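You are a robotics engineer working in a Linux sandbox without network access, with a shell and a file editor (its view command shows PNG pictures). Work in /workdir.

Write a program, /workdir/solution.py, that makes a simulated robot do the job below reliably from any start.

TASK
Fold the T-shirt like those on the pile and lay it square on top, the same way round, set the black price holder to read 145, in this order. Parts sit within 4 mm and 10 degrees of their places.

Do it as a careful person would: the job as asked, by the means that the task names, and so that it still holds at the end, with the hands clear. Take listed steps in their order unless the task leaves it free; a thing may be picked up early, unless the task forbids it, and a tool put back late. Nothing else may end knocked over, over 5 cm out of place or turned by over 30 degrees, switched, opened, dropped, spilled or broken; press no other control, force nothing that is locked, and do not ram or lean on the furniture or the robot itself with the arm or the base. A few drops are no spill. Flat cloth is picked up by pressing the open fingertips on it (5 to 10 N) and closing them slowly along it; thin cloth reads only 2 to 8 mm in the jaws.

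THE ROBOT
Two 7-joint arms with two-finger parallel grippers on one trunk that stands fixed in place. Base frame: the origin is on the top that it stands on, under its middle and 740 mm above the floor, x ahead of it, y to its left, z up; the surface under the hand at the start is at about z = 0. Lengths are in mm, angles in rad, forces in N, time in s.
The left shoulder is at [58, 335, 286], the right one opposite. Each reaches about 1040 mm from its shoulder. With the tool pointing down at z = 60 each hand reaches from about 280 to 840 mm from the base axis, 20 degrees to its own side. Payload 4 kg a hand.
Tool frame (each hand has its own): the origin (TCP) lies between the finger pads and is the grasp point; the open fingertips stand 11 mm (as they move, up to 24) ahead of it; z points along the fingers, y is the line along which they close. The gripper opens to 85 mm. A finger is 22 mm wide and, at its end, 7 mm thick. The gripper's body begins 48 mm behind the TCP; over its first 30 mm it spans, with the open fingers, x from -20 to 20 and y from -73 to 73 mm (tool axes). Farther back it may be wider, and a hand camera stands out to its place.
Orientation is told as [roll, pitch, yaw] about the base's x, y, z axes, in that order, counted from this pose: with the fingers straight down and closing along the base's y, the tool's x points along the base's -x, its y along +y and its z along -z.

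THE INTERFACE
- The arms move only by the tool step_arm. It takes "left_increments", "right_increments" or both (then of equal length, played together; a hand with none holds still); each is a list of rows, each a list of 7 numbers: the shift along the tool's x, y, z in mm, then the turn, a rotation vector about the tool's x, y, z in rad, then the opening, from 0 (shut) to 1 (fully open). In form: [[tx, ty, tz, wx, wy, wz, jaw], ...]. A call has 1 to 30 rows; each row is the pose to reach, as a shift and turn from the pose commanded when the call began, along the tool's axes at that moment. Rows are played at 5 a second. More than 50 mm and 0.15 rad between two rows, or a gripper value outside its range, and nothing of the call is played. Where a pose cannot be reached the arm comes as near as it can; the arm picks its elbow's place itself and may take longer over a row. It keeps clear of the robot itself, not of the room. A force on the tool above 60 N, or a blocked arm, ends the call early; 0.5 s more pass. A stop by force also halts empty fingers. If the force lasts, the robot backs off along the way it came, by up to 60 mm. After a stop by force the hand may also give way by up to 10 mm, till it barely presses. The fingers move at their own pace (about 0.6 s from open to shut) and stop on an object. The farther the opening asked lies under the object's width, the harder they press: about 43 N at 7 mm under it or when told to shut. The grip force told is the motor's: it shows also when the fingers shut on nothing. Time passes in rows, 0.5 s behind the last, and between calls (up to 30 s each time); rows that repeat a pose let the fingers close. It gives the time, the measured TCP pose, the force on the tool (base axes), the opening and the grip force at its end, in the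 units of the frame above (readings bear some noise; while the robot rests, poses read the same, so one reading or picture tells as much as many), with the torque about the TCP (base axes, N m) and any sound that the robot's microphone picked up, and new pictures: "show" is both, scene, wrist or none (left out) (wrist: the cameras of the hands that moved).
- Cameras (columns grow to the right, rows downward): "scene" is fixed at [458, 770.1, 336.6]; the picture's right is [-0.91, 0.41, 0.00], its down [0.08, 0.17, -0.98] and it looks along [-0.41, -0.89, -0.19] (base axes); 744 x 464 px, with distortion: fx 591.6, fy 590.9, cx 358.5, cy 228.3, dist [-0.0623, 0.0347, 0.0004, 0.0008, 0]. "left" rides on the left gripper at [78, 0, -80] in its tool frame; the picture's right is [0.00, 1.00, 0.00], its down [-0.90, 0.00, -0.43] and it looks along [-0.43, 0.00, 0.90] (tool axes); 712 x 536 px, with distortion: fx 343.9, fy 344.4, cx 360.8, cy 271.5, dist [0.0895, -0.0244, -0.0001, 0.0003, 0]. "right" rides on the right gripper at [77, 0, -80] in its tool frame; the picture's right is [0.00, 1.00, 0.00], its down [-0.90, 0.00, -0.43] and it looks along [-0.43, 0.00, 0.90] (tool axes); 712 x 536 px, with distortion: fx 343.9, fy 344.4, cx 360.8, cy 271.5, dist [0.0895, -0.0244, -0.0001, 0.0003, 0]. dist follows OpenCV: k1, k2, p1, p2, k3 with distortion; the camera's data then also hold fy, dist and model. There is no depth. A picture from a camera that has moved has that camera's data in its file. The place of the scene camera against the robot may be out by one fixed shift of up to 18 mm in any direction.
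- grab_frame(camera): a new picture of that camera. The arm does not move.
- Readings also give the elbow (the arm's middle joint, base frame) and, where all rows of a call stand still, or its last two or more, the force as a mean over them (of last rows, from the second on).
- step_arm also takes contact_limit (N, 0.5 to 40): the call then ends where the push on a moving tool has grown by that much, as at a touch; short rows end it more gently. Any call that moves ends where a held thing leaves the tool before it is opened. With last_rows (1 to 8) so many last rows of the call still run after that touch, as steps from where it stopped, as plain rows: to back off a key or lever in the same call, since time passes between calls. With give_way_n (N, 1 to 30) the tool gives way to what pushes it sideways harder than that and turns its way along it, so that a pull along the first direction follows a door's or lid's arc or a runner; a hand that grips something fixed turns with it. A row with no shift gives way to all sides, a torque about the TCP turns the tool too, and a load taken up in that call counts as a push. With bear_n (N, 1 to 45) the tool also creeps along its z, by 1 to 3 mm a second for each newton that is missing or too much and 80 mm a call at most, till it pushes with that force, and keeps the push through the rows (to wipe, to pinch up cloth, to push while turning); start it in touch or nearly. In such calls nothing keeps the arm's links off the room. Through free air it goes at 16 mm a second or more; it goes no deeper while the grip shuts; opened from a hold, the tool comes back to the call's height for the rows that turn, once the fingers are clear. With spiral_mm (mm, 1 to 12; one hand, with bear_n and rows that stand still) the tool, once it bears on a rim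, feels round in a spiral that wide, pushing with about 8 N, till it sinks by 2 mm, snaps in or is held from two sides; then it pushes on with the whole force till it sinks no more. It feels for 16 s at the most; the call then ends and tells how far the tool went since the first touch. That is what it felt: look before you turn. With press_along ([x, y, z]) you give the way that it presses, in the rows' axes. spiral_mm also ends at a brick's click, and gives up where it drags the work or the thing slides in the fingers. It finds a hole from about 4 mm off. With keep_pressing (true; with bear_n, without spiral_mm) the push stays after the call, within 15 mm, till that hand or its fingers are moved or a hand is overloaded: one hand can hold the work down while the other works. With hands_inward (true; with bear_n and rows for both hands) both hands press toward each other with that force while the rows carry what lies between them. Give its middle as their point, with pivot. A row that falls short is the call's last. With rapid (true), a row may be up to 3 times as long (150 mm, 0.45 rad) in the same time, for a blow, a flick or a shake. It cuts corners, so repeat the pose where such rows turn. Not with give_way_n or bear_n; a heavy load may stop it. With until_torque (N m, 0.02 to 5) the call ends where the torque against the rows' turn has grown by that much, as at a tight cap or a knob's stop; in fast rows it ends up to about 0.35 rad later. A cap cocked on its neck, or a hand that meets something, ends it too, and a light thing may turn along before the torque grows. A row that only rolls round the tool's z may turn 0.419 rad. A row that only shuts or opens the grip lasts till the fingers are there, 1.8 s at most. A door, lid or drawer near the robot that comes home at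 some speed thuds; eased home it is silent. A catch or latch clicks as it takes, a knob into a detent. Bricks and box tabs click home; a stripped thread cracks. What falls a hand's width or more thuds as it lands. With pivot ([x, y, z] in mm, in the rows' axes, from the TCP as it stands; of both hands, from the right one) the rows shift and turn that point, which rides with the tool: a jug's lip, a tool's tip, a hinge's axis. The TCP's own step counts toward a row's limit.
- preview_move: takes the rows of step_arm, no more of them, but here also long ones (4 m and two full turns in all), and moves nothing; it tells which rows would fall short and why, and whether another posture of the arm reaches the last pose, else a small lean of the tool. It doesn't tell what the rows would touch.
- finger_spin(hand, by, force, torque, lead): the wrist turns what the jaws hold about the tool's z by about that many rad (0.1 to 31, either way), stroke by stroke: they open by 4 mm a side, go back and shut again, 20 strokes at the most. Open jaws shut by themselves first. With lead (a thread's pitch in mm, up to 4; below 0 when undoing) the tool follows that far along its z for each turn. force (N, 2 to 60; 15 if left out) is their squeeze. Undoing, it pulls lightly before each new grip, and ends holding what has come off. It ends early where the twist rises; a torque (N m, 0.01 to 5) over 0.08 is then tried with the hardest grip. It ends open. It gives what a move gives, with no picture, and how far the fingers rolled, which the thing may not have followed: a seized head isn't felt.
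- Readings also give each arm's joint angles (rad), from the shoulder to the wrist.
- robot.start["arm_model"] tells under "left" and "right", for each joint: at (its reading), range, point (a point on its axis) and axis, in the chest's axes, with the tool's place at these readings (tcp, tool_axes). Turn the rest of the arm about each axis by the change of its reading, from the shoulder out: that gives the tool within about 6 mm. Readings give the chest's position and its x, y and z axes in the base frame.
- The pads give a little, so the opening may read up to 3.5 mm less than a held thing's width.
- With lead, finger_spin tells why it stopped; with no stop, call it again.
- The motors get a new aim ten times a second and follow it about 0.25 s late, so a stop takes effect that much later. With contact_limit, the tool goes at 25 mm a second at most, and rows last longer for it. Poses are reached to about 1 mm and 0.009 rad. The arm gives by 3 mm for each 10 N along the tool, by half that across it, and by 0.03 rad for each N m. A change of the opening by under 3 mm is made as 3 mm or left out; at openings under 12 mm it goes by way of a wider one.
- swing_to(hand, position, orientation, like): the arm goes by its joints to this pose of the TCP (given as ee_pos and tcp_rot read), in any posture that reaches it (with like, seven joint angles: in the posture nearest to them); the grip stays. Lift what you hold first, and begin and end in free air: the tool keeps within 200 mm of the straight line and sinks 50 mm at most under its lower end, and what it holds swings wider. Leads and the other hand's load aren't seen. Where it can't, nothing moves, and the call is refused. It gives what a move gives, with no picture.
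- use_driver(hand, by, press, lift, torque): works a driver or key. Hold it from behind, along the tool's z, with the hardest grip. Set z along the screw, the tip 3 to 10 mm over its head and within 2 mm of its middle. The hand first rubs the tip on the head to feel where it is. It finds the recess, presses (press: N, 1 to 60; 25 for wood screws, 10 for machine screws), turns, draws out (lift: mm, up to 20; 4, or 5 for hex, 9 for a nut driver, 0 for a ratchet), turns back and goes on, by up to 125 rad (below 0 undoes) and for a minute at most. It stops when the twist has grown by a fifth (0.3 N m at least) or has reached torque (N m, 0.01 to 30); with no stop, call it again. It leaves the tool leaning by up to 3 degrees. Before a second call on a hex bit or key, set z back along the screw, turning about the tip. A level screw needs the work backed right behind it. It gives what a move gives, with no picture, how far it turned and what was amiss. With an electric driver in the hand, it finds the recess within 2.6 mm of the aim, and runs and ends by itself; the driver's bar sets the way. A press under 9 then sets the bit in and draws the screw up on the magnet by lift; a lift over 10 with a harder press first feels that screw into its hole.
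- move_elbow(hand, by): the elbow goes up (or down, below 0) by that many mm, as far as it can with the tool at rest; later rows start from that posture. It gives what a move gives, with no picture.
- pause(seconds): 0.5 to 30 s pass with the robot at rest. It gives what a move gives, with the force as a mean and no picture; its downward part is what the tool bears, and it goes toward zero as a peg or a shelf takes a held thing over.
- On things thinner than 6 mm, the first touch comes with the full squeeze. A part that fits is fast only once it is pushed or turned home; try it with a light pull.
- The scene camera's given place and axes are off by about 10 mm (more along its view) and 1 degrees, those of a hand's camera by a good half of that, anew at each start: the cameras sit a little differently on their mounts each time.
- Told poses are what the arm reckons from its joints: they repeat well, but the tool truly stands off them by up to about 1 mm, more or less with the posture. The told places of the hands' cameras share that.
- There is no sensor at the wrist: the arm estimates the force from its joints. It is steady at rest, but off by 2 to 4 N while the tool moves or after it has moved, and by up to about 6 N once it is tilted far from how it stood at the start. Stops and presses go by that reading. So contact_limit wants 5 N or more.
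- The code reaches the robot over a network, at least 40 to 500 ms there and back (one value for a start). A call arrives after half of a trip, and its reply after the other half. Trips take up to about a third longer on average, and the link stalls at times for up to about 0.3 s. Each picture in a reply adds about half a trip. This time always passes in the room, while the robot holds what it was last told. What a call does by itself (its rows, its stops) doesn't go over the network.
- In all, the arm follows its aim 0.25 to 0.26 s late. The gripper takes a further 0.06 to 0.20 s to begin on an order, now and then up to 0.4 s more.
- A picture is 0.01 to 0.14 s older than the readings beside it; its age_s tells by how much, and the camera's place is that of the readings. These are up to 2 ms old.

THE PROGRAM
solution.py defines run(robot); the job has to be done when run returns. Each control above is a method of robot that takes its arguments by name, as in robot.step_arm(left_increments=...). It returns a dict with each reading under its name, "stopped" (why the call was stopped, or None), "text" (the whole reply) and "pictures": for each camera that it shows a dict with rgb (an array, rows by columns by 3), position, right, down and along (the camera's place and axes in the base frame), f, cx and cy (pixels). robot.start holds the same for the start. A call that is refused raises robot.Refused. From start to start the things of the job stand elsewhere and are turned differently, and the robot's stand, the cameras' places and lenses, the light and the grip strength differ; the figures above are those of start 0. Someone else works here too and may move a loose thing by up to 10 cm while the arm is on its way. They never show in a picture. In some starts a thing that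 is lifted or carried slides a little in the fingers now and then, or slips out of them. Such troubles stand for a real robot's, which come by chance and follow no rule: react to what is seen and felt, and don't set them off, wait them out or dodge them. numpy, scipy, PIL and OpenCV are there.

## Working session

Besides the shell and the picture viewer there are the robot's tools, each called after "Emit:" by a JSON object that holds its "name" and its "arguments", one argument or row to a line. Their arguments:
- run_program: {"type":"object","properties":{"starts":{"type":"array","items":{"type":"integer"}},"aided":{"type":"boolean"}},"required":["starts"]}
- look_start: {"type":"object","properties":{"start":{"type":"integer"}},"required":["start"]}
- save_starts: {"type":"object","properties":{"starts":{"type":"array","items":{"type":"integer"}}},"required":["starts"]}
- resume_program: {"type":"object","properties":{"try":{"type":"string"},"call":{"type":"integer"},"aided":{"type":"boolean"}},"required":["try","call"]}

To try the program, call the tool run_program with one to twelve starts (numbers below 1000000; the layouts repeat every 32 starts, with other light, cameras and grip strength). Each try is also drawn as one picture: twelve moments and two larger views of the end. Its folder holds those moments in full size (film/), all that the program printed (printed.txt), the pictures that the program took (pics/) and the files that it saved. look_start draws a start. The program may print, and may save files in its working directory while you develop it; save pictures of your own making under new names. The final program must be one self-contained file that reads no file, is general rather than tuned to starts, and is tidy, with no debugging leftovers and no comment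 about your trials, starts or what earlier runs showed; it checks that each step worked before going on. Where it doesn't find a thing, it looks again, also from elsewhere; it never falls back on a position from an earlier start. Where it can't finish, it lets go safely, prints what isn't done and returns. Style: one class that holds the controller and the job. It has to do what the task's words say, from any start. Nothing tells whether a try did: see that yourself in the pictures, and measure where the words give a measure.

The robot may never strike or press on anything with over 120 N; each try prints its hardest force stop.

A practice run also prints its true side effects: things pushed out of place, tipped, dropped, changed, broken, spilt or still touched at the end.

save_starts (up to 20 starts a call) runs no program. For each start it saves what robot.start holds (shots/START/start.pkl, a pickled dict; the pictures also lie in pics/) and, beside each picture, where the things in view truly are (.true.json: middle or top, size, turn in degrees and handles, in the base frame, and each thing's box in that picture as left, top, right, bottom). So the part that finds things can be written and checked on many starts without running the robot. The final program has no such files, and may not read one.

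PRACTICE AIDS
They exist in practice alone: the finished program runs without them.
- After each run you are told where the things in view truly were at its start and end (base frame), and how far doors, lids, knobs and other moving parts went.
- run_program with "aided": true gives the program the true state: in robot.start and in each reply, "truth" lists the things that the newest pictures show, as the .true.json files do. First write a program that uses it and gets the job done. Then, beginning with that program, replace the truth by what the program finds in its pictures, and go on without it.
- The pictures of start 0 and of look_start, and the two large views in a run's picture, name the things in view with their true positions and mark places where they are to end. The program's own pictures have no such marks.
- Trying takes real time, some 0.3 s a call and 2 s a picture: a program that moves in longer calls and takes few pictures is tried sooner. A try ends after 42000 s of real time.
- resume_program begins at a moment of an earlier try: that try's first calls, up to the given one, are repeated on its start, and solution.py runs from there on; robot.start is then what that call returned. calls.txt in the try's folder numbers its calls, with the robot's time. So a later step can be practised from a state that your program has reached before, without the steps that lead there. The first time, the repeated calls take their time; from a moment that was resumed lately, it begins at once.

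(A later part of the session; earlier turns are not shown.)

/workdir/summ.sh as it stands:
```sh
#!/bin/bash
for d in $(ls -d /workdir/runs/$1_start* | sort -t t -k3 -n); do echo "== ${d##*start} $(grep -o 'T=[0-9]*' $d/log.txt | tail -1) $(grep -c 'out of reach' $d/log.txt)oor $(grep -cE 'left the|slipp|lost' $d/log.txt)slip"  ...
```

Emit:
{"name": "run_program", "arguments": {
  "starts": [96,99,117,102,104,106,107,111,113,118,123,127],
  "aided": true
}}

```text
start 96: the program ran to its end; ended at 185 s after 106 calls; force stops 0; side effects: none; picture: runs/043_start96/film.png
truly, at the start (base frame, mm): blue t-shirt middle [204.0, -200.0, 35.0], its own corners (two of the hem, then the upper outer ends) [[248.0, -207.0, 1.0], [198.0, -227.0, 2.0], [88.0, -209.0, 1.0], [244.0, -142.0, 1.0]], the middle of its top edge [175.0, -199.0, 56.0], 18% lying open; price holder middle [205.0, 76.0, 18.0], turned 169.0 degrees; number tile middle [63.0, 117.0, 35.0], turned -91.0 degrees; number tile middle [124.0, 157.0, 35.0], turned -91.0 degrees; number tile middle [64.0, 197.0, 35.0], turned -91.0 degrees; facecloth middle [346.0, 330.0, 24.0], its own corners [[325.0, 398.0, 18.0], [381.0, 343.0, 3.0], [414.0, 380.0, 9.0], [230.0, 263.0, 13.0]], 21% lying open; blue narrow plug middle [627.0, 177.0, 12.0], turned -90.0 degrees; first lead board middle [606.0, 130.0, 3.0], turned -90.0 degrees; green narrow plug middle [627.0, 116.0, 12.0], turned -90.0 degrees; orange round plug middle [629.0, 55.0, 12.0], turned -90.0 degrees; number board middle [139.0, 156.0, 8.0], turned -91.0 degrees
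truly, at the end (base frame, mm): blue t-shirt middle [204.0, -200.0, 35.0], its own corners (two of the hem, then the upper outer ends) [[248.0, -207.0, 1.0], [198.0, -227.0, 2.0], [88.0, -209.0, 1.0], [244.0, -142.0, 1.0]], the middle of its top edge [175.0, -199.0, 56.0], 18% lying open; price holder middle [205.0, 76.0, 18.0], turned 169.0 degrees; number tile middle [160.0, 85.0, 47.0], turned -11.0 degrees; number tile middle [206.0, 75.0, 46.0], turned -11.0 degrees; number tile middle [252.0, 67.0, 45.0], turned -11.0 degrees; number board middle [138.0, 156.0, 8.0], turned -91.0 degrees; facecloth middle [346.0, 330.0, 24.0], its own corners [[325.0, 398.0, 18.0], [381.0, 343.0, 3.0], [414.0, 380.0, 9.0], [230.0, 263.0, 13.0]], 21% lying open; first lead board middle [606.0, 130.0, 3.0], turned -90.0 degrees; green narrow plug middle [627.0, 116.0, 12.0], turned -90.0 degrees; orange round plug middle [629.0, 55.0, 12.0], turned -90.0 degrees; blue narrow plug middle [627.0, 177.0, 12.0], turned -90.0 degrees

start 99: the program ran to its end; ended at 487 s after 247 calls; force stops 0; side effects: none; picture: runs/043_start99/film.png
truly, at the start (base frame, mm): blue t-shirt middle [204.0, -200.0, 35.0], its own corners (two of the hem, then the upper outer ends) [[248.0, -207.0, 1.0], [198.0, -227.0, 2.0], [88.0, -209.0, 1.0], [244.0, -142.0, 1.0]], the middle of its top edge [175.0, -199.0, 56.0], 18% lying open; price holder middle [239.0, 92.0, 17.0], turned 84.0 degrees; number tile middle [88.0, 109.0, 35.0], turned -83.0 degrees; number tile middle [143.0, 155.0, 35.0], turned -83.0 degrees; number tile middle [78.0, 188.0, 35.0], turned -83.0 degrees; facecloth middle [346.0, 330.0, 24.0], its own corners [[325.0, 398.0, 18.0], [381.0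, 343.0, 3.0], [414.0, 380.0, 9.0], [230.0, 263.0, 13.0]], 21% lying open; orange round plug middle [629.0, 55.0, 12.0], turned -90.0 degrees; green narrow plug middle [627.0, 116.0, 12.0], turned -90.0 degrees; first lead board middle [606.0, 130.0, 3.0], turned -90.0 degrees; number board middle [158.0, 157.0, 8.0], turned -83.0 degrees; blue narrow plug middle [627.0, 177.0, 12.0], turned -90.0 degrees
truly, at the end (base frame, mm): blue t-shirt middle [204.0, -200.0, 35.0], its own corners (two of the hem, then the upper outer ends) [[248.0, -207.0, 1.0], [198.0, -227.0, 2.0], [88.0, -209.0, 1.0], [244.0, -142.0, 1.0]], the middle of its top edge [175.0, -199.0, 56.0], 18% lying open; price holder middle [239.0, 92.0, 17.0], turned 84.0 degrees; number tile middle [88.0, 109.0, 35.0], turned -83.0 degrees; number tile middle [240.0, 91.0, 45.0], turned -96.0 degrees; number tile middle [78.0, 188.0, 35.0], turned -83.0 degrees; blue narrow plug middle [627.0, 177.0, 12.0], turned -90.0 degrees; green narrow plug middle [627.0, 116.0, 12.0], turned -90.0 degrees; first lead board middle [606.0, 130.0, 3.0], turned -90.0 degrees; orange round plug middle [629.0, 55.0, 12.0], turned -90.0 degrees; yellow lead middle [567.0, -501.0, 9.0]; folded t-shirt middle [143.0, -536.0, 58.0], turned -112.0 degrees; red lead middle [567.0, -562.0, 9.0]; folded t-shirt middle [140.0, -535.0, 37.0], turned -111.0 degrees; white lead middle [567.0, -622.0, 9.0]; facecloth middle [346.0, 330.0, 24.0], its own corners [[325.0, 398.0, 18.0], [381.0, 343.0, 3.0], [414.0, 380.0, 9.0], [227.0, 265.0, 11.0]], 21% lying open; yellow round plug middle [629.0, -518.0, 12.0], turned -90.0 degrees

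start 117: the program ran to its end; ended at 167 s after 107 calls; force stops 0; side effects: none; picture: runs/043_start117/film.png
truly, at the start (base frame, mm): blue t-shirt middle [204.0, -200.0, 35.0], its own corners (two of the hem, then the upper outer ends) [[248.0, -207.0, 1.0], [198.0, -227.0, 2.0], [88.0, -209.0, 1.0], [244.0, -142.0, 1.0]], the middle of its top edge [175.0, -199.0, 56.0], 18% lying open; price holder middle [216.0, 141.0, 18.0], turned 139.0 degrees; number tile middle [65.0, 116.0, 35.0], turned -88.0 degrees; number tile middle [124.0, 157.0, 35.0], turned -88.0 degrees; number tile middle [63.0, 195.0, 35.0], turned -88.0 degrees; facecloth middle [346.0, 330.0, 24.0], its own corners [[325.0, 398.0, 18.0], [381.0, 343.0, 3.0], [414.0, 380.0, 9.0], [230.0, 263.0, 13.0]], 21% lying open; orange round plug middle [629.0, 55.0, 12.0], turned -90.0 degrees; blue narrow plug middle [627.0, 177.0, 12.0], turned -90.0 degrees; green narrow plug middle [627.0, 116.0, 12.0], turned -90.0 degrees; first lead board middle [606.0, 130.0, 3.0], turned -90.0 degrees
truly, at the end (base frame, mm): blue t-shirt middle [204.0, -200.0, 35.0], its own corners (two of the hem, then the upper outer ends) [[248.0, -207.0, 1.0], [198.0, -227.0, 2.0], [88.0, -209.0, 1.0], [244.0, -142.0, 1.0]], the middle of its top edge [175.0, -199.0, 56.0], 18% lying open; price holder middle [217.0, 141.0, 18.0], turned 139.0 degrees; number tile middle [182.0, 173.0, 47.0], turned -41.0 degrees; number tile middle [221.0, 143.0, 46.0], turned -41.0 degrees; number tile middle [254.0, 110.0, 44.0], turned -40.0 degrees; number board middle [139.0, 158.0, 8.0], turned -88.0 degrees; facecloth middle [346.0, 330.0, 24.0], its own corners [[325.0, 398.0, 18.0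], [381.0, 343.0, 3.0], [414.0, 380.0, 9.0], [230.0, 263.0, 13.0]], 21% lying open; first lead board middle [606.0, 130.0, 3.0], turned -90.0 degrees

start 102: the program ran to its end; ended at 159 s after 100 calls; force stops 0; side effects: none; picture: runs/043_start102/film.png
truly, at the start (base frame, mm): blue t-shirt middle [300.0, -197.0, 32.0], its own corners (two of the hem, then the upper outer ends) [[304.0, -276.0, 1.0], [295.0, -204.0, 1.0], [398.0, -148.0, 1.0], [223.0, -252.0, 1.0]], the middle of its top edge [322.0, -113.0, 5.0], 20% lying open; price holder middle [271.0, -472.0, 18.0], turned 170.0 degrees; number tile middle [406.0, -508.0, 35.0], turned 83.0 degrees; number tile middle [342.0, -541.0, 35.0], turned 83.0 degrees; number tile middle [397.0, -588.0, 35.0], turned 83.0 degrees; number board middle [327.0, -540.0, 8.0], turned 83.0 degrees; folded t-shirt middle [334.0, 129.0, 58.0], turned 63.0 degrees; folded t-shirt middle [337.0, 126.0, 37.0], turned 64.0 degrees; folded t-shirt middle [334.0, 130.0, 16.0], turned 62.0 degrees; shirt board middle [334.0, 130.0, 3.0], turned 63.0 degrees; facecloth middle [154.0, -730.0, 24.0], its own corners [[175.0, -798.0, 18.0], [119.0, -743.0, 3.0], [86.0, -780.0, 9.0], [270.0, -663.0, 13.0]], 21% lying open
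truly, at the end (base frame, mm): blue t-shirt middle [300.0, -197.0, 32.0], its own corners (two of the hem, then the upper outer ends) [[304.0, -276.0, 1.0], [295.0, -204.0, 1.0], [398.0, -148.0, 1.0], [223.0, -252.0, 1.0]], the middle of its top edge [322.0, -113.0, 5.0], 20% lying open; price holder middle [272.0, -472.0, 18.0], turned 170.0 degrees; number tile middle [319.0, -481.0, 47.0], turned 170.0 degrees; number tile middle [272.0, -472.0, 46.0], turned 170.0 degrees; number tile middle [224.0, -463.0, 45.0], turned 170.0 degrees; number board middle [328.0, -540.0, 8.0], turned 83.0 degrees; facecloth middle [154.0, -730.0, 24.0], its own corners [[175.0, -798.0, 18.0], [119.0, -743.0, 3.0], [86.0, -780.0, 9.0], [270.0, -663.0, 13.0]], 21% lying open; brown duster middle [194.0, 347.0, 12.0], its own corners [[230.0, 287.0, 3.0], [239.0, 304.0, 5.0], [258.0, 306.0, 3.0], [242.0, 292.0, 20.0]], 30% lying open; first lead board middle [-106.0, -530.0, 3.0], turned 90.0 degrees; orange round plug middle [-129.0, -455.0, 12.0], turned 90.0 degrees

start 104: the program ran to its end; ended at 531 s after 250 calls; force stops 0; side effects: none; picture: runs/043_start104/film.png
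truly, at the start (base frame, mm): blue t-shirt middle [318.0, -203.0, 32.0], its own corners (two of the hem, then the upper outer ends) [[314.0, -124.0, 1.0], [323.0, -196.0, 1.0], [220.0, -252.0, 1.0], [395.0, -148.0, 1.0]], the middle of its top edge [296.0, -287.0, 5.0], 20% lying open; price holder middle [272.0, -499.0, 18.0], turned -148.0 degrees; number tile middle [425.0, -520.0, 35.0], turned 91.0 degrees; number tile middle [366.0, -561.0, 35.0], turned 91.0 degrees; number tile middle [427.0, -600.0, 35.0], turned 91.0 degrees; number board middle [351.0, -562.0, 8.0], turned 91.0 degrees; folded t-shirt middle [358.0, 62.0, 58.0], turned 76.0 degrees; shirt board middle [357.0, 64.0, 3.0], turned 76.0 degrees; facecloth middle [154.0, -730.0, 24.0], its own corners [[175.0, -798.0, 18.0], [119.0, -743.0, 3.0], [85.0, -780.0, 9.0], [270.0, -663.0, 13.0]], 21% lying open
truly, at the end (base frame, mm): blue t-shirt middle [318.0, -203.0, 32.0], its own corners (two of the hem, then the upper outer ends) [[314.0, -124.0, 1.0], [323.0, -196.0, 1.0], [220.0, -252.0, 1.0], [395.0, -148.0, 1.0]], the middle of its top edge [296.0, -287.0, 5.0], 20% lying open; price holder middle [272.0, -499.0, 18.0], turned -148.0 degrees; number tile middle [230.0, -524.0, 44.0], turned 32.0 degrees; number tile middle [271.0, -498.0, 46.0], turned 32.0 degrees; number tile middle [312.0, -473.0, 47.0], turned 32.0 degrees; folded t-shirt middle [358.0, 62.0, 58.0], turned 76.0 degrees; shirt board middle [357.0, 64.0, 3.0], turned 76.0 degrees; brown duster middle [194.0, 347.0, 12.0], its own corners [[230.0, 286.0, 3.0], [239.0, 303.0, 5.0], [258.0, 306.0, 3.0], [242.0, 292.0, 20.0]], 30% lying open; number board middle [351.0, -561.0, 8.0], turned 91.0 degrees

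start 106: the program ran to its end; ended at 448 s after 249 calls; force stops 0; side effects: face towel was pushed out of place; picture: runs/043_start106/film.png
truly, at the start (base frame, mm): blue t-shirt middle [296.0, -200.0, 35.0], its own corners (two of the hem, then the upper outer ends) [[252.0, -193.0, 1.0], [302.0, -173.0, 2.0], [412.0, -191.0, 1.0], [256.0, -258.0, 1.0]], the middle of its top edge [325.0, -201.0, 56.0], 18% lying open; price holder middle [308.0, -475.0, 17.0], turned 172.0 degrees; number tile middle [459.0, -499.0, 35.0], turned 101.0 degrees; number tile middle [407.0, -549.0, 35.0], turned 101.0 degrees; number tile middle [474.0, -578.0, 35.0], turned 101.0 degrees; number board middle [392.0, -552.0, 8.0], turned 101.0 degrees; folded t-shirt middle [301.0, 140.0, 58.0], turned 79.0 degrees; folded t-shirt middle [304.0, 139.0, 37.0], turned 79.0 degrees; folded t-shirt middle [298.0, 151.0, 16.0], turned 78.0 degrees; shirt board middle [300.0, 142.0, 3.0], turned 78.0 degrees
truly, at the end (base frame, mm): blue t-shirt middle [296.0, -200.0, 35.0], its own corners (two of the hem, then the upper outer ends) [[252.0, -193.0, 1.0], [302.0, -173.0, 2.0], [412.0, -191.0, 1.0], [256.0, -258.0, 1.0]], the middle of its top edge [325.0, -201.0, 56.0], 18% lying open; price holder middle [308.0, -474.0, 17.0], turned 172.0 degrees; number tile middle [354.0, -478.0, 47.0], turned 172.0 degrees; number tile middle [308.0, -471.0, 45.0], turned 172.0 degrees; number tile middle [260.0, -463.0, 43.0], turned 172.0 degrees; facecloth middle [250.0, -554.0, 22.0], its own corners [[374.0, -648.0, 9.0], [126.0, -632.0, 3.0], [258.0, -584.0, 10.0], [209.0, -483.0, 21.0]], 44% lying open; number board middle [392.0, -552.0, 8.0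], turned 100.0 degrees; brown duster middle [194.0, 347.0, 12.0], its own corners [[230.0, 287.0, 3.0], [239.0, 304.0, 5.0], [258.0, 306.0, 3.0], [242.0, 292.0, 20.0]], 30% lying open; first lead board middle [-106.0, -530.0, 3.0], turned 90.0 degrees; orange round plug middle [-129.0, -455.0, 12.0], turned 90.0 degrees

start 107: the program ran to its end; ended at 447 s after 216 calls; force stops 0; side effects: none; picture: runs/043_start107/film.png
truly, at the start (base frame, mm): blue t-shirt middle [296.0, -200.0, 35.0], its own corners (two of the hem, then the upper outer ends) [[252.0, -193.0, 1.0], [302.0, -173.0, 2.0], [412.0, -191.0, 1.0], [256.0, -258.0, 1.0]], the middle of its top edge [325.0, -201.0, 56.0], 18% lying open; price holder middle [261.0, -529.0, 17.0], turned 51.0 degrees; number tile middle [433.0, -507.0, 35.0], turned 97.0 degrees; number tile middle [379.0, -555.0, 35.0], turned 97.0 degrees; number tile middle [444.0, -587.0, 35.0], turned 97.0 degrees; number board middle [364.0, -557.0, 8.0], turned 97.0 degrees; folded t-shirt middle [378.0, 68.0, 58.0], turned 99.0 degrees; folded t-shirt middle [382.0, 68.0, 37.0], turned 100.0 degrees; facecloth middle [154.0, -730.0, 24.0], its own corners [[175.0, -798.0, 18.0], [119.0, -743.0, 3.0], [86.0, -780.0, 9.0], [270.0, -663.0, 13.0]], 21% lying open; folded t-shirt middle [371.0, 66.0, 16.0], turned 98.0 degrees; shirt board middle [377.0, 69.0, 3.0], turned 99.0 degrees
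truly, at the end (base frame, mm): blue t-shirt middle [296.0, -200.0, 35.0], its own corners (two of the hem, then the upper outer ends) [[252.0, -193.0, 1.0], [302.0, -173.0, 2.0], [412.0, -191.0, 1.0], [256.0, -258.0, 1.0]], the middle of its top edge [325.0, -201.0, 56.0], 18% lying open; price holder middle [261.0, -528.0, 17.0], turned 51.0 degrees; number tile middle [228.0, -565.0, 43.0], turned 51.0 degrees; number tile middle [258.0, -529.0, 45.0], turned 51.0 degrees; number tile middle [289.0, -491.0, 47.0], turned 51.0 degrees; number board middle [364.0, -557.0, 8.0], turned 97.0 degrees; facecloth middle [154.0, -730.0, 24.0], its own corners [[175.0, -798.0, 18.0], [119.0, -743.0, 3.0], [86.0, -780.0, 9.0], [270.0, -663.0, 13.0]], 21% lying open; first lead board middle [-106.0, -530.0, 3.0], turned 90.0 degrees; brown duster middle [194.0, 347.0, 12.0], its own corners [[230.0, 287.0, 3.0], [239.0, 304.0, 5.0], [258.0, 306.0, 3.0], [242.0, 292.0, 20.0]], 30% lying open; blue narrow plug middle [-127.0, -577.0, 12.0], turned 90.0 degrees; green narrow plug middle [-127.0, -516.0, 12.0], turned 90.0 degrees

start 111: the program ran to its end; ended at 394 s after 220 calls; force stops 0; side effects: none; picture: runs/043_start111/film.png
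truly, at the start (base frame, mm): blue t-shirt middle [296.0, -200.0, 35.0], its own corners (two of the hem, then the upper outer ends) [[252.0, -193.0, 1.0], [302.0, -173.0, 2.0], [411.0, -191.0, 1.0], [256.0, -258.0, 1.0]], the middle of its top edge [325.0, -201.0, 56.0], 18% lying open; price holder middle [300.0, -490.0, 18.0], turned -41.0 degrees; number tile middle [450.0, -503.0, 35.0], turned 99.0 degrees; number tile middle [396.0, -552.0, 35.0], turned 99.0 degrees; number tile middle [462.0, -582.0, 35.0], turned 99.0 degrees; folded t-shirt middle [348.0, 78.0, 58.0], turned 105.0 degrees; folded t-shirt middle [352.0, 78.0, 37.0], turned 106.0 degrees; number board middle [382.0, -554.0, 8.0], turned 99.0 degrees; folded t-shirt middle [342.0, 77.0, 16.0], turned 105.0 degrees; shirt board middle [347.0, 79.0, 3.0], turned 105.0 degrees; facecloth middle [154.0, -730.0, 24.0], its own corners [[175.0, -798.0, 18.0], [119.0, -743.0, 3.0], [85.0, -780.0, 9.0], [270.0, -663.0, 13.0]], 21% lying open
truly, at the end (base frame, mm): blue t-shirt middle [296.0, -200.0, 35.0], its own corners (two of the hem, then the upper outer ends) [[252.0, -193.0, 1.0], [302.0, -173.0, 2.0], [411.0, -191.0, 1.0], [256.0, -258.0, 1.0]], the middle of its top edge [325.0, -201.0, 56.0], 18% lying open; price holder middle [315.0, -479.0, 17.0], turned -81.0 degrees; number tile middle [326.0, -526.0, 47.0], turned 99.0 degrees; number tile middle [220.0, -464.0, 3.0], turned 41.0 degrees; number tile middle [305.0, -431.0, 43.0], turned 99.0 degrees; number board middle [383.0, -554.0, 8.0], turned 99.0 degrees; facecloth middle [154.0, -730.0, 24.0], its own corners [[175.0, -798.0, 18.0], [119.0, -743.0, 3.0], [85.0, -780.0, 9.0], [270.0, -663.0, 13.0]], 21% lying open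; brown duster middle [194.0, 347.0, 12.0], its own corners [[230.0, 286.0, 3.0], [239.0, 303.0, 5.0], [258.0, 306.0, 3.0], [242.0, 292.0, 20.0]], 30% lying open; first lead board middle [-106.0, -530.0, 3.0], turned 90.0 degrees

start 113: the program ran to its end; ended at 176 s after 100 calls; force stops 0; side effects: none; picture: runs/043_start113/film.png
truly, at the start (base frame, mm): blue t-shirt middle [318.0, -203.0, 32.0], its own corners (two of the hem, then the upper outer ends) [[314.0, -124.0, 1.0], [323.0, -196.0, 1.0], [220.0, -252.0, 1.0], [395.0, -148.0, 1.0]], the middle of its top edge [296.0, -287.0, 5.0], 20% lying open; price holder middle [273.0, -574.0, 18.0], turned 40.0 degrees; number tile middle [431.0, -517.0, 35.0], turned 94.0 degrees; number tile middle [373.0, -560.0, 35.0], turned 94.0 degrees; number tile middle [436.0, -597.0, 35.0], turned 94.0 degrees; number board middle [358.0, -561.0, 8.0], turned 94.0 degrees; folded t-shirt middle [329.0, 118.0, 58.0], turned 112.0 degrees; folded t-shirt middle [333.0, 119.0, 37.0], turned 112.0 degrees; folded t-shirt middle [323.0, 121.0, 16.0], turned 111.0 degrees; shirt board middle [327.0, 119.0, 3.0], turned 111.0 degrees; facecloth middle [154.0, -730.0, 24.0], its own corners [[175.0, -798.0, 18.0], [119.0, -743.0, 3.0], [86.0, -780.0, 9.0], [270.0, -663.0, 13.0]], 21% lying open
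truly, at the end (base frame, mm): blue t-shirt middle [318.0, -203.0, 32.0], its own corners (two of the hem, then the upper outer ends) [[314.0, -124.0, 1.0], [323.0, -196.0, 1.0], [220.0, -252.0, 1.0], [395.0, -148.0, 1.0]], the middle of its top edge [296.0, -287.0, 5.0], 20% lying open; price holder middle [272.0, -574.0, 18.0], turned 40.0 degrees; number tile middle [233.0, -604.0, 44.0], turned 40.0 degrees; number tile middle [270.0, -572.0, 46.0], turned 40.0 degrees; number tile middle [306.0, -542.0, 47.0], turned 40.0 degrees; number board middle [358.0, -561.0, 8.0], turned 94.0 degrees; facecloth middle [154.0, -730.0, 24.0], its own corners [[175.0, -798.0, 18.0], [119.0, -743.0, 3.0], [86.0, -780.0, 9.0], [270.0, -663.0, 13.0]], 21% lying open; brown duster middle [194.0, 347.0, 12.0], its own corners [[230.0, 287.0, 3.0], [239.0, 304.0, 5.0], [258.0, 306.0, 3.0], [242.0, 292.0, 20.0]], 30% lying open; first lead board middle [-106.0, -530.0, 3.0], turned 90.0 degrees; blue narrow plug middle [-127.0, -577.0, 12.0], turned 90.0 degrees; green narrow plug middle [-127.0, -516.0, 12.0], turned 90.0 degrees

start 118: the program ran to its end; ended at 158 s after 102 calls; force stops 0; side effects: none; picture: runs/043_start118/film.png
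truly, at the start (base frame, mm): blue t-shirt middle [322.0, -200.0, 35.0], its own corners (two of the hem, then the upper outer ends) [[366.0, -207.0, 1.0], [316.0, -227.0, 2.0], [206.0, -209.0, 1.0], [362.0, -142.0, 1.0]], the middle of its top edge [292.0, -199.0, 56.0], 18% lying open; price holder middle [258.0, -572.0, 18.0], turned -44.0 degrees; number tile middle [426.0, -524.0, 35.0], turned 87.0 degrees; number tile middle [364.0, -561.0, 35.0], turned 87.0 degrees; number tile middle [422.0, -604.0, 35.0], turned 87.0 degrees; number board middle [349.0, -561.0, 8.0], turned 87.0 degrees; folded t-shirt middle [359.0, 130.0, 58.0], turned 116.0 degrees; folded t-shirt middle [363.0, 131.0, 37.0], turned 117.0 degrees; folded t-shirt middle [354.0, 136.0, 16.0], turned 115.0 degrees; shirt board middle [357.0, 131.0, 3.0], turned 116.0 degrees; facecloth middle [154.0, -730.0, 24.0], its own corners [[175.0, -798.0, 18.0], [119.0, -743.0, 3.0], [86.0, -780.0, 9.0], [270.0, -663.0, 13.0]], 21% lying open
truly, at the end (base frame, mm): blue t-shirt middle [322.0, -200.0, 35.0], its own corners (two of the hem, then the upper outer ends) [[366.0, -207.0, 1.0], [316.0, -227.0, 2.0], [206.0, -209.0, 1.0], [362.0, -142.0, 1.0]], the middle of its top edge [292.0, -199.0, 56.0], 18% lying open; price holder middle [258.0, -572.0, 18.0], turned -44.0 degrees; number tile middle [290.0, -607.0, 48.0], turned 136.0 degrees; number tile middle [256.0, -574.0, 46.0], turned 136.0 degrees; number tile middle [221.0, -539.0, 44.0], turned 136.0 degrees; number board middle [349.0, -561.0, 8.0], turned 87.0 degrees; facecloth middle [154.0, -730.0, 24.0], its own corners [[175.0, -798.0, 18.0], [119.0, -743.0, 3.0], [86.0, -780.0, 9.0], [270.0, -663.0, 13.0]], 21%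 lying open; first lead board middle [-106.0, -530.0, 3.0], turned 90.0 degrees; blue narrow plug middle [-127.0, -577.0, 12.0], turned 90.0 degrees; brown duster middle [194.0, 347.0, 12.0], its own corners [[230.0, 287.0, 3.0], [239.0, 304.0, 5.0], [258.0, 306.0, 3.0], [242.0, 292.0, 20.0]], 30% lying open; green narrow plug middle [-127.0, -516.0, 12.0], turned 90.0 degrees; orange round plug middle [-129.0, -455.0, 12.0], turned 90.0 degrees

start 123: the program ran to its end; ended at 190 s after 103 calls; force stops 0; side effects: none; picture: runs/043_start123/film.png
truly, at the start (base frame, mm): blue t-shirt middle [318.0, -203.0, 32.0], its own corners (two of the hem, then the upper outer ends) [[314.0, -124.0, 1.0], [323.0, -196.0, 1.0], [220.0, -252.0, 1.0], [395.0, -148.0, 1.0]], the middle of its top edge [296.0, -287.0, 5.0], 20% lying open; price holder middle [310.0, -471.0, 19.0], turned -1.0 degrees; number tile middle [413.0, -495.0, 35.0], turned 87.0 degrees; number tile middle [351.0, -532.0, 35.0], turned 87.0 degrees; number tile middle [409.0, -575.0, 35.0], turned 87.0 degrees; folded t-shirt middle [356.0, 95.0, 58.0], turned 100.0 degrees; folded t-shirt middle [359.0, 95.0, 37.0], turned 101.0 degrees; number board middle [336.0, -531.0, 8.0], turned 87.0 degrees; folded t-shirt middle [349.0, 92.0, 16.0], turned 99.0 degrees; shirt board middle [354.0, 96.0, 3.0], turned 100.0 degrees
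truly, at the end (base frame, mm): blue t-shirt middle [318.0, -203.0, 32.0], its own corners (two of the hem, then the upper outer ends) [[314.0, -124.0, 1.0], [323.0, -196.0, 1.0], [220.0, -252.0, 1.0], [395.0, -148.0, 1.0]], the middle of its top edge [296.0, -287.0, 5.0], 20% lying open; price holder middle [310.0, -471.0, 19.0], turned -2.0 degrees; number tile middle [262.0, -469.0, 47.0], turned -2.0 degrees; number tile middle [310.0, -471.0, 47.0], turned -2.0 degrees; number tile middle [358.0, -473.0, 47.0], turned -2.0 degrees; number board middle [336.0, -531.0, 8.0], turned 87.0 degrees; facecloth middle [154.0, -730.0, 24.0], its own corners [[175.0, -798.0, 18.0], [119.0, -743.0, 3.0], [85.0, -780.0, 9.0], [270.0, -663.0, 13.0]], 21% lying open; brown duster middle [194.0, 347.0, 12.0], its own corners [[230.0, 286.0, 3.0], [239.0, 303.0, 5.0], [258.0, 306.0, 3.0], [242.0, 292.0, 20.0]], 30% lying open

start 127: the program ran to its end; ended at 149 s after 102 calls; force stops 0; side effects: none; picture: runs/043_start127/film.png
truly, at the start (base frame, mm): blue t-shirt middle [322.0, -200.0, 35.0], its own corners (two of the hem, then the upper outer ends) [[366.0, -207.0, 1.0], [316.0, -227.0, 2.0], [206.0, -210.0, 1.0], [362.0, -142.0, 1.0]], the middle of its top edge [292.0, -199.0, 56.0], 18% lying open; price holder middle [344.0, -513.0, 19.0], turned 71.0 degrees; number tile middle [452.0, -521.0, 35.0], turned 75.0 degrees; number tile middle [383.0, -544.0, 35.0], turned 75.0 degrees; number tile middle [431.0, -598.0, 35.0], turned 75.0 degrees; folded t-shirt middle [355.0, 133.0, 58.0], turned 75.0 degrees; number board middle [369.0, -540.0, 8.0], turned 75.0 degrees; folded t-shirt middle [359.0, 131.0, 37.0], turned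 76.0 degrees; folded t-shirt middle [353.0, 141.0, 16.0], turned 75.0 degrees; shirt board middle [354.0, 134.0, 3.0], turned 75.0 degrees; facecloth middle [154.0, -730.0, 24.0], its own corners [[175.0, -798.0, 18.0], [119.0, -743.0, 3.0], [85.0, -780.0, 9.0], [270.0, -663.0, 13.0]], 21% lying open
truly, at the end (base frame, mm): blue t-shirt middle [322.0, -200.0, 35.0], its own corners (two of the hem, then the upper outer ends) [[366.0, -207.0, 1.0], [316.0, -227.0, 2.0], [206.0, -210.0, 1.0], [362.0, -142.0, 1.0]], the middle of its top edge [292.0, -199.0, 56.0], 18% lying open; price holder middle [343.0, -513.0, 19.0], turned 71.0 degrees; number tile middle [327.0, -559.0, 47.0], turned 71.0 degrees; number tile middle [343.0, -513.0, 47.0], turned 71.0 degrees; number tile middle [359.0, -468.0, 47.0], turned 71.0 degrees; number board middle [368.0, -540.0, 8.0], turned 75.0 degrees; facecloth middle [154.0, -730.0, 24.0], its own corners [[175.0, -798.0, 18.0], [119.0, -743.0, 3.0], [85.0, -780.0, 9.0], [270.0, -663.0, 13.0]], 21% lying open; brown duster middle [194.0, 347.0, 12.0], its own corners [[230.0, 286.0, 3.0], [239.0, 303.0, 5.0], [258.0, 306.0, 3.0], [242.0, 292.0, 20.0]], 30% lying open
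```

```bash
cd /workdir; for s in 96 99 117 102 104 106 107 111 113 118 123 127; do echo "== $s"; grep -E "^(HOLDER|TILES|SHORT|RESULT|INPLACE)" runs/043_start$s/log.txt | sed -E 's/array//g; s/np.float(32|64)//g; s/ +/ /g; s/(\.[0-9]{2})[0-9]+/\1/g' | cut -c1-170; done | head -170
```

```text
== 96
HOLDER (([205.25, 76.24, 32.43, 2.95, -0.03, 0. ]), (0.52), [])
TILES {'1': ([ 63.28, 117.93, 64.37, 4.67, 0. , 0. ]), '4': ([124.1 , 157.68, 64.19, 4.69, 0. , 0. ]), '5': ([ 64.16, 197.39, 63.91, 4.69, 0. , -0. ])}
INPLACE (12, ([ 1.23, 8.29, 0.02, -0.06, -0. , -0. ]), (0.45))
INPLACE (28, ([ 0.66, 1.41, -0.01, 0. , 0. , 0. ]), (0.46))
SHORT ('4', ([ 0.39, -0.62, 0.6 ]))
INPLACE (12, ([ 1.66, 15.38, 0.03, -0.03, -0. , 0. ]), (0.49))
INPLACE (28, ([-0.07, 1.65, -0.01, 0. , 0. , -0. ]), (0.30))
SHORT ('1', ([0.48, 0.12, 0.64]))
INPLACE (12, ([-0.41, 16.33, -0.01, 0.06, -0. , -0. ]), (0.42))
INPLACE (28, ([-1.72, -0.36, -0.01, -0.03, -0. , -0. ]), (0.0))
SHORT ('5', ([0.38, 0.62, 1.08]))
HOLDER (([205.05, 76.44, 32.85, 2.96, -0.03, -0. ]), (0.43), ['1', '4', '5'])
RESULT True
== 99
HOLDER (([239.52, 90.29, 33. , 1.46, -0.05, 0.02]), (0.60), [])
TILES {'1': ([222.76, 125.12, 60.38, 0.87, -0. , 0. ]), '4': ([142.75, 154.51, 64.11, 4.82, 0. , 0. ]), '5': ([256.97, 264.15, 62.02, 3.75, 0. , 0. ])}
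INPLACE (12, ([11.61, -2.76, 0. , 0.2 , 0. , -0. ]), (0.48))
INPLACE (28, ([ 1.77, -0.09, -0.03, 0. , -0. , -0.01]), (0.41))
SHORT ('1', ([-0.08, 0.05, -2.93]))
INPLACE (12, ([0.97, 0.12, 0.01, 0.04, 0. , 0. ]), (0.58))
INPLACE (28, ([ 0.81, 0.37, 0. , -0. , 0. , 0. ]), (0.53))
SHORT ('4', ([-0.34, 0.38, -1.06]))
INPLACE (12, ([13.14, 4.99, 0.02, -0.07, -0. , 0. ]), (0.32))
INPLACE (28, ([ 0.65, -0.14, 0. , -0. , -0. , 0. ]), (0.64))
SHORT ('5', ([ 0.14, -0.18, -2.92]))
HOLDER (([239.83, 90.3 , 33.78, 1.46, -0.04, 0.03]), (0.57), ['4'])
TILES {}
HOLDER (([239.52, 90.23, 33.5 , 1.46, -0.04, 0.01]), (0.60), ['4'])
TILES {}
HOLDER (([239.77, 90.7 , 35.12, 1.46, -0.04, 0.01]), (0.59), ['4'])
TILES {}
RESULT False
== 117
HOLDER (([217.11, 141.47, 33.39, 2.43, -0.03, 0.02]), (0.63), [])
TILES {'1': ([ 65.85, 115.45, 64.76, 4.76, -0. , -0. ]), '4': ([124.38, 157.44, 64.35, 4.73, 0. , -0. ]), '5': ([ 63.04, 195.62, 64.2 , 4.72, -0. , 0. ])}
INPLACE (12, ([ 0.49, 4.54, -0. , -0.02, 0. , -0. ]), (0.54))
INPLACE (28, ([ 0.86, -0.1 , 0.01, 0. , 0. , 0. ]), (0.53))
SHORT ('4', ([-0.06, 0.14, 0.04]))
INPLACE (12, ([ 0.51, -0.07, 0.03, -0.03, 0. , 0. ]), (0.69))
INPLACE (28, ([-2.32, 2.53, -0.02, 0. , -0. , 0. ]), (0.39))
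SHORT ('1', ([-0.33, 0.21, 1.12]))
INPLACE (12, ([ 0.87, 12.56, 0. , -0.04, -0. , 0. ]), (0.62))
INPLACE (28, ([-0.22, 0.29, -0.01, -0. , -0. , -0. ]), (0.14))
SHORT ('5', ([ 0.26, -0.11, 4.82]))
HOLDER (([216.91, 142.07, 32.79, 2.43, -0.02, 0.02]), (0.54), ['1', '4', '5'])
RESULT True
== 102
HOLDER (([ 271.81, -471.9 , 32.74, 2.97, 0.02, 0.01]), (0.62), [])
TILES {'1': ([ 407.21, -508.33, 63.91, 1.45, -0. , 0. ]), '4': ([ 342.87, -541.38, 63.85, 1.45, 0. , -0. ]), '5': ([ 398.01, -588.27, 63.6 , 1.44, 0. , -0.01])}
INPLACE (12, ([-1. , -4.23, 0.02, -0. , -0. , 0. ]), (0.55))
INPLACE (28, ([-0.51, -0.36, 0.01, 0. , 0. , 0. ]), (0.51))
SHORT ('4', ([-0.02, 0.37, 2.57]))
INPLACE (12, ([-0.81, -2.91, 0. , -0.01, 0. , 0. ]), (0.60))
INPLACE (28, ([ 0.67, -0.39, -0.01, 0. , 0. , -0. ]), (0.33))
SHORT ('1', ([ 0.34, 0.63, -0.24]))
INPLACE (12, ([ 0.19, 0.99, 0. , -0. , -0. , 0. ]), (0.71))
INPLACE (28, ([ 0.18, -0.35, -0.01, -0. , 0. , -0. ]), (0.50))
SHORT ('5', ([ 0.15, -0.55, -0.55]))
HOLDER (([ 272.95, -472.15, 31.1 , 2.97, 0.01, -0.01]), (0.53), ['1', '4', '5'])
RESULT True
== 104
HOLDER (([ 271.6 , -497.87, 31.77, 0.55, -0.02, -0.02]), (0.60), [])
TILES {'1': ([ 425.32, -518.56, 63.74, 1.6 , -0. , 0. ]), '4': ([ 365.92, -559.99, 63.65, 1.61, 0. , 0. ]), '5': ([ 427.04, -598.87, 63.26, 1.59, 0. , 0. ])}
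INPLACE (12, ([ 0.94, -7.14, -0.03, 0.04, -0. , 0. ]), (0.50))
INPLACE (28, ([ 0.09, -0.05, -0. , 0. , -0. , -0. ]), (0.51))
SHORT ('4', ([ 0.65, -0.04, 1.23]))
INPLACE (12, ([ 0.02, -0.94, 0.01, 0.04, 0. , 0. ]), (0.53))
INPLACE (28, ([-3.98, -1.89, 0.01, -0. , -0. , -0. ]), (0.31))
SHORT ('1', ([-0.16, -0.44, 1.06]))
INPLACE (12, ([-0.22, 0.15, -0.01, 0.05, 0. , 0. ]), (0.54))
INPLACE (28, ([-0.28, 0.24, -0.02, 0. , 0. , -0.01]), (0.53))
SHORT ('5', ([ 0.28, -0.95, 1.01]))
HOLDER (([350.08, 189.81, 27.75, 2.91, 0.05, -0.11]), (0.22), [])
TILES {}
HOLDER (([378.41, 181.41, 29.84, 2.89, 0. , -0.17]), (0.25), [])
TILES {}
HOLDER (([378.75, 181.1 , 29.38, 2.89, -0.01, -0.17]), (0.25), [])
TILES {}
RESULT False
== 106
HOLDER (([ 307.24, -473.24, 32.5 , 3.01, 0.05, 0.05]), (0.59), [])
TILES {'1': ([ 458.23, -498.44, 64.97, 1.76, 0. , -0. ]), '4': ([ 406.82, -548.74, 64.74, 1.75, 0. , -0.01]), '5': ([ 472.93, -577.21, 64.57, 1.76, 0. , 0. ])}
INPLACE (12, ([ 1.8 , -7.11, 0.01, -0.03, -0. , 0. ]), (0.47))
INPLACE (28, ([-0.53, 0.63, 0.01, 0. , -0. , 0. ]), (0.46))
SHORT ('4', ([0.31, 0.07, 0.61]))
INPLACE (12, ([ 1.45, -3.65, 0.01, -0.03, 0. , 0. ]), (0.48))
INPLACE (28, ([-0.5 , 0.92, -0. , -0.01, -0. , 0. ]), (0.30))
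SHORT ('1', ([0.12, 0.25, 9.45]))
INPLACE (12, ([ 1.02, 1. , -0. , 0.01, 0. , -0. ]), (0.55))
INPLACE (28, ([-5.72, 1.35, 0.02, -0. , 0. , 0. ]), (0.46))
SHORT ('5', ([ 0.11, -0.13, 0.1 ]))
HOLDER (([ 307.18, -472.8 , 32.53, 3.01, 0.06, 0.06]), (0.48), ['1', '4'])
TILES {'5': ([ 195.87, -691.51, 63.25, 0.42, 0. , 0. ])}
INPLACE (12, ([-1.88, 5.51, -0.01, -0.02, -0. , 0. ]), (0.40))
INPLACE (28, ([-11.56, 1.76, -0.01, -0.01, -0. , 0. ]), (0.32))
SHORT ('5', ([ 0.11, 0.95, 16.32]))
HOLDER (([ 307.54, -472.71, 30.03, 3. , 0.05, 0.04]), (0.39), ['1', '4'])
TILES {}
HOLDER (([ 307.4 , -472.59, 31.94, 3. , 0.04, 0.05]), (0.39), ['1', '4'])
TILES {}
RESULT False
== 107
HOLDER (([ 259.1 , -529.25, 31.27, 0.89, -0.04, -0.04]), (0.62), [])
TILES {'1': ([ 432.46, -507.93, 64.24, 1.7 , 0. , -0. ]), '4': ([ 378.08, -555.24, 63.95, 1.69, 0. , -0.01]), '5': ([ 442.63, -587.25, 64.03, 1.7 , 0. , -0. ])}
INPLACE (12, ([ 0.86, -6.54, -0.01, -0.01, -0. , -0. ]), (0.52))
INPLACE (28, ([-0.04, 0. , -0.01, 0. , 0. , -0. ]), (0.48))
SHORT ('4', ([-0.05, 0.48, 1.34]))
INPLACE (12, ([ 0.97, -9.41, -0.01, -0.01, -0. , -0. ]), (0.50))
INPLACE (28, ([ 0.16, 0.05, -0.01, -0. , -0. , -0. ]), (0.30))
SHORT ('1', ([ 1.03, -0. , 0.32]))
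INPLACE (12, ([ 0.27, -5.43, -0.01, -0.05, -0. , -0. ]), (0.51))
INPLACE (28, ([-0.62, -0.33, -0.02, 0. , -0. , -0. ]), (0.57))
SHORT ('5', ([0.37, 0.27, 0.65]))
HOLDER (([509.1 , 483.13, 32.1 , 2.89, -0.01, 0.01]), (0.15), [])
TILES {}
HOLDER (([ 536.08, -742.96, 26.8 , 1.57, -0.04, 0.16]), (0.25), [])
TILES {}
HOLDER (([ 259.23, -529.28, 32.82, 0.89, -0.04, -0.03]), (0.54), ['1', '4', '5'])
RESULT True
== 111
HOLDER (([ 300.36, -488.01, 32.06, 2.42, 0.05, 0.05]), (0.61), [])
TILES {'1': ([ 450.18, -501.74, 64.34, 1.74, 0. , -0. ]), '4': ([ 396.96, -550.41, 63.96, 1.72, -0. , -0. ]), '5': ([ 462.45, -581.03, 63.66, 1.73, 0. , 0. ])}
INPLACE (12, ([ 2.73, -14.66, -0.01, -0.03, 0. , -0. ]), (0.49))
INPLACE (28, ([-0.18, 1.02, 0.02, -0. , 0. , 0. ]), (0.49))
SHORT ('4', ([-0.04, -0.09, 0.06]))
INPLACE (12, ([ 1.73, -7.03, -0.01, -0.04, -0. , 0. ]), (0.52))
INPLACE (28, ([13.87, -9.82, 0. , -0.01, 0. , 0. ]), (0.31))
SHORT ('1', ([-0.31, -0.07, 1.07]))
INPLACE (12, ([ 1.77, 0.4 , 0. , -0.01, 0. , -0. ]), (0.58))
INPLACE (28, ([-3.64, 4.85, -0. , 0. , 0. , 0. ]), (0.55))
SHORT ('5', ([-0.33, 0.17, 1.11]))
HOLDER (([ 301.57, -487.69, 32.28, 2.42, 0.06, 0.05]), (0.52), ['1', '5'])
TILES {}
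HOLDER (([ 301.27, -487.55, 31.71, 2.43, 0.06, 0.05]), (0.52), ['1', '5'])
TILES {}
HOLDER (([ 301.33, -487.56, 31.93, 2.43, 0.06, 0.05]), (0.53), ['1', '5'])
TILES {'4': ([ 317.11, -495.14, 64.29, 1.72, -0. , 0. ])}
INPLACE (12, ([ 6.01, -9.93, 0.01, 0.02, 0. , 0. ]), (0.38))
INPLACE (28, ([ 33.3 , -18.6 , 0.02, -0.02, -0. , -0. ]), (0.30))
SHORT ('4', ([ 0.15, -0.03, -3.08]))
RESULT False
== 113
HOLDER (([ 271.48, -572.68, 33.22, 0.69, -0.04, -0.03]), (0.60), [])
TILES {'1': ([ 429.69, -516.24, 65.17, 1.63, 0. , 0. ]), '4': ([ 372.38, -559.65, 65.16, 1.64, 0. , -0. ]), '5': ([ 434.35, -596.14, 64.84, 1.62, 0. , -0. ])}
INPLACE (12, ([ 0.7 , -16.02, 0. , -0.03, -0. , 0. ]), (0.54))
INPLACE (28, ([-0.09, 0.17, -0. , 0.01, 0. , -0. ]), (0.48))
SHORT ('4', ([-0.17, -0.5 , 16.44]))
INPLACE (12, ([ 0.35, -12.93, -0. , -0. , -0. , 0. ]), (0.51))
INPLACE (28, ([ 2.74, 3.52, -0.01, -0. , 0. , -0.01]), (0.56))
SHORT ('5', ([ 0.22, -0.5 , 0.16]))
INPLACE (12, ([ 0.17, -6. , 0.01, -0. , 0. , 0. ]), (0.53))
INPLACE (28, ([-0.24, 0.34, 0. , -0.01, 0. , -0. ]), (0.30))
SHORT ('1', ([ 0.24, -0.39, 1.06]))
HOLDER (([ 270.81, -572.89, 32.57, 0.69, -0.03, -0.02]), (0.53), ['1', '4', '5'])
RESULT True
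== 118
HOLDER (([ 257.65, -572.81, 32.79, 2.38, 0.05, -0.02]), (0.63), [])
TILES {'1': ([ 425.13, -524.92, 64.87, 1.54, -0. , 0. ]), '4': ([ 363.5 , -561.94, 64.95, 1.52, 0. , 0. ]), '5': ([ 421.41, -604.8 , 64.94, 1.51, 0. , -0. ])}
INPLACE (12, ([ 0.26, -3.14, 0. , 0.03, 0. , 0. ]), (0.55))
INPLACE (28, ([-0.49, 0.67, 0.01, -0. , -0. , 0. ]), (0.50))
SHORT ('4', ([-0.44, 0.5 , 0.67]))
INPLACE (12, ([ 0.11, -3.58, 0. , 0.03, 0. , 0. ]), (0.59))
INPLACE (28, ([-3.21, 2.75, -0.01, -0. , -0. , -0. ]), (0.57))
SHORT ('5', ([-0.03, 0.48, 1.19]))
INPLACE (12, ([ 0.09, -0.58, 0.01, 0.02, 0. , 0. ]), (0.57))
INPLACE (28, ([ 7.39, -7.46, 0.02, 0. , 0. , 0. ]), (0.31))
SHORT ('1', ([-0.34, -0.18, 0.64]))
HOLDER (([ 257.47, -573.29, 33.18, 2.38, 0.03, -0.03]), (0.55), ['1', '4', '5'])
RESULT True
```

```bash
cd /workdir && for s in 111 113 106 117 102; do echo "== $s"; grep -E "^(INHAND|SHORT)|slip|left the|thud|sound" runs/043_start$s/log.txt | sed -E 's/array//g; s/ +/ /g' | cut -c1-260; done; grep -n -B8 -A6 "SHORT ('4'" runs/043_start111/log.txt | head -30 | cut -c1-330
```

```text
== 111
INHAND [ 2.1 0.2 32.2] 99.0 0 6.0
INHAND [ 1.8 0.1 32.2] 139.0 4 6.0
INHAND [ 2.1 -0.5 32.5] 139.0 4 6.0
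SHORT ('4', ([-0.04, -0.09, 0.06]))
INHAND [ 1.2 -0.8 33.9] 99.0 0 6.0
INHAND [ 1.9 -0.3 34. ] 139.0 4 6.0
INHAND [ 1.8 0.4 34. ] 139.0 4 6.0
SHORT ('1', ([-0.31, -0.07, 1.07]))
INHAND [ 1.9 -0.2 33.1] 99.0 0 6.0
INHAND [ 2.3 -0.2 33.8] 138.0 4 6.0
INHAND [ 1.9 -0.2 33.3] 139.0 4 6.0
SHORT ('5', ([-0.33, 0.17, 1.11]))
INHAND [-16.9 -0.6 22.9] 98.0 6 6.0
INHAND [-17.4 0.5 23. ] 139.0 10 6.0
INHAND [-17.2 -0.5 23. ] 139.0 10 6.0
SHORT ('4', ([ 0.15, -0.03, -3.08]))
== 113
INHAND [-0.2 -0.9 33.4] 94.0 1 6.0
INHAND [ 1.1 0.1 48.8] 40.0 5 6.0
INHAND [ 1.3 -0.1 48.8] 40.0 5 6.0
SHORT ('4', ([-0.17, -0.5 , 16.44]))
INHAND [ 1. -0.6 33.8] 93.0 1 6.0
INHAND [ 0.7 0.4 33.8] 40.0 3 6.0
INHAND [-0.3 -0. 33.4] 40.0 3 6.0
SHORT ('5', ([ 0.22, -0.5 , 0.16]))
INHAND [ 1.3 0.2 34.6] 93.0 0 6.0
INHAND [ 1.7 -0.1 34.8] 40.0 3 6.0
INHAND [ 1.4 -0.2 34.9] 40.0 3 6.0
SHORT ('1', ([ 0.24, -0.39, 1.06]))
== 106
INHAND [ 0.5 0.3 33.5] 100.0 0 5.9
INHAND [ 0. -0.5 33.2] 172.0 4 5.9
INHAND [ 0.2 0.1 33.5] 173.0 4 5.9
SHORT ('4', ([0.31, 0.07, 0.61]))
INHAND [ 1.7 0.1 33.6] 100.0 0 5.9
INHAND [ 1.3 -0.5 33.3] 172.0 4 5.9
INHAND [ 1.4 -0.1 33.9] 173.0 4 5.9
SHORT ('1', ([0.12, 0.25, 9.45]))
INHAND [ 1.8 0.4 33.4] 101.0 1 5.9
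INHAND [ 1.7 -0.4 33.2] 172.0 4 5.9
INHAND [ 1.6 -0.1 33. ] 173.0 3 5.9
SHORT ('5', ([ 0.11, -0.13, 0.1 ]))
INHAND [-152.4 180.5 38.3] 172.0 7 2.7
INHAND [ 5.3 -7. 106.8] 172.0 12 2.7
INHAND [ 3.8 -6.9 52.2] 172.0 17 2.7
SHORT ('5', ([ 0.11, 0.95, 16.32]))
== 117
INHAND [-0.5 -0.4 33.4] -89.0 0 6.0
INHAND [-0.3 0.5 33.4] -41.0 2 6.0
INHAND [-0.4 -0.2 32.9] -40.0 2 6.0
SHORT ('4', ([-0.06, 0.14, 0.04]))
INHAND [ 1.9 0.1 35. ] -88.0 1 6.0
INHAND [ 1.6 0.3 34.4] -41.0 2 6.0
INHAND [ 1. 0.4 34.5] -41.0 2 6.0
SHORT ('1', ([-0.33, 0.21, 1.12]))
INHAND [-0.9 0.4 32.6] -89.0 0 6.0
INHAND [-1.2 -0.2 32.5] -89.0 0 6.0
INHAND [-2.8 -0.5 37.9] -41.0 2 6.0
SHORT ('5', ([ 0.26, -0.11, 4.82]))
== 102
INHAND [ 0.1 0.4 33.7] 83.0 0 6.1
INHAND [-0.8 -0.1 35.2] 170.0 1 6.1
INHAND [-0.6 -0.3 35.6] 170.0 2 6.1
SHORT ('4', ([-0.02, 0.37, 2.57]))
INHAND [ 1.5 -0.2 32.6] 83.0 1 6.1
INHAND [ 0.8 0.3 32.2] 170.0 2 6.1
INHAND [ 0.4 0.5 32.8] 171.0 2 6.1
SHORT ('1', ([ 0.34, 0.63, -0.24]))
INHAND [ 1.5 -0.1 32.3] 83.0 0 6.1
INHAND [ 1.9 -0.1 32.5] 170.0 1 6.1
INHAND [ 1.7 0. 31.8] 170.0 2 6.1
SHORT ('5', ([ 0.15, -0.55, -0.55]))
45-[41] grab t=None T=85  right
46-INPLACE (28, array([-0.18,  1.02,  0.02, -0.  ,  0.  ,  0.  ]), np.float64(0.49567010347973994))
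47-INHAND [ 1.8  0.1 32.2] 139.0 4 6.0
48-[42] step t=76.8 T=86 r[301,-484,78][-0.73,0.05,-0.05]F[1,1,1]g6.0  
49-[43] step t=77.7 T=87 r[300,-485,74][-0.72,0.05,-0.05]F[0,1,0]g6.0  
50-[44] grab t=None T=88  right
51-INHAND [ 2.1 -0.5 32.5] 139.0 4 6.0
52-[45] step t=80.0 T=91 r[300,-486,54][-0.72,0.05,-0.05]F[0,0,1]g6.0 stopped in row 6 (right hand): the force on the tool changed by as much as was asked; the commanded pose now lies on the row's line, as far along as the tool got stopped in row 6 (right hand): the force on the tool changed by as much as was asked; the commande
53:SHORT ('4', array([-0.04, -0.09,  0.06]))
54-[46] step t=81.3 T=93 r[300,-486,54][-0.72,0.05,-0.05]F[0,0,1]g20.8  
55-[47] step t=82.5 T=94 r[300,-482,124][-0.73,0.05,-0.05]F[0,1,-1]g20.8  
56-[48] step t=84.7 T=96 l[390,480,332][-0.0,0.0,0.0]F[2,0,-1]g85.2 r[450,-501,114][-1.4,-0.0,-0.0]F[0,0,0]g24.1  
57-[49] grab t=None T=97  right
58-INPLACE (12, array([ 1.73, -7.03, -0.01, -0.04, -0.  ,  0.  ]), np.float64(0.5259810623463222))
59-[50] step t=86.1 T=98 r[450,-502,75][-1.41,0.0,0.0]F[-1,0,0]g24.1  
--
242-[214] grab t=None T=421  right
243-INPLACE (28, array([ 33.3 , -18.6 ,   0.02,  -0.02,  -0.  ,  -0.  ]), np.float64(0.3057945631337907))
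244-INHAND [-17.4   0.5  23. ] 139.0 10 6.0
245-[215] step t=389.0 T=422 r[300,-484,77][-0.72,0.06,-0.04]F[1,1,-1]g6.0  
246-[216] step t=389.9 T=423 r[301,-485,74][-0.72,0.06,-0.04]F[2,1,0]g6.0  
247-[217] grab t=None T=424  right
248-INHAND [-17.2  -0.5  23. ] 139.0 10 6.0
249-[218] step t=392.0 T=426 r[301,-486,51][-0.71,0.06,-0.05]F[0,1,-1]g6.0  
250:SHORT ('4', array([ 0.15, -0.03, -3.08]))
251-[219] step t=393.3 T=427 r[301,-486,51][-0.71,0.07,-0.05]F[0,1,0]g20.8  
252-[220] step t=394.4 T=428 r[300,-481,124][-0.71,0.07,-0.05]F[1,0,-1]g20.8  
253-RESULT False
```

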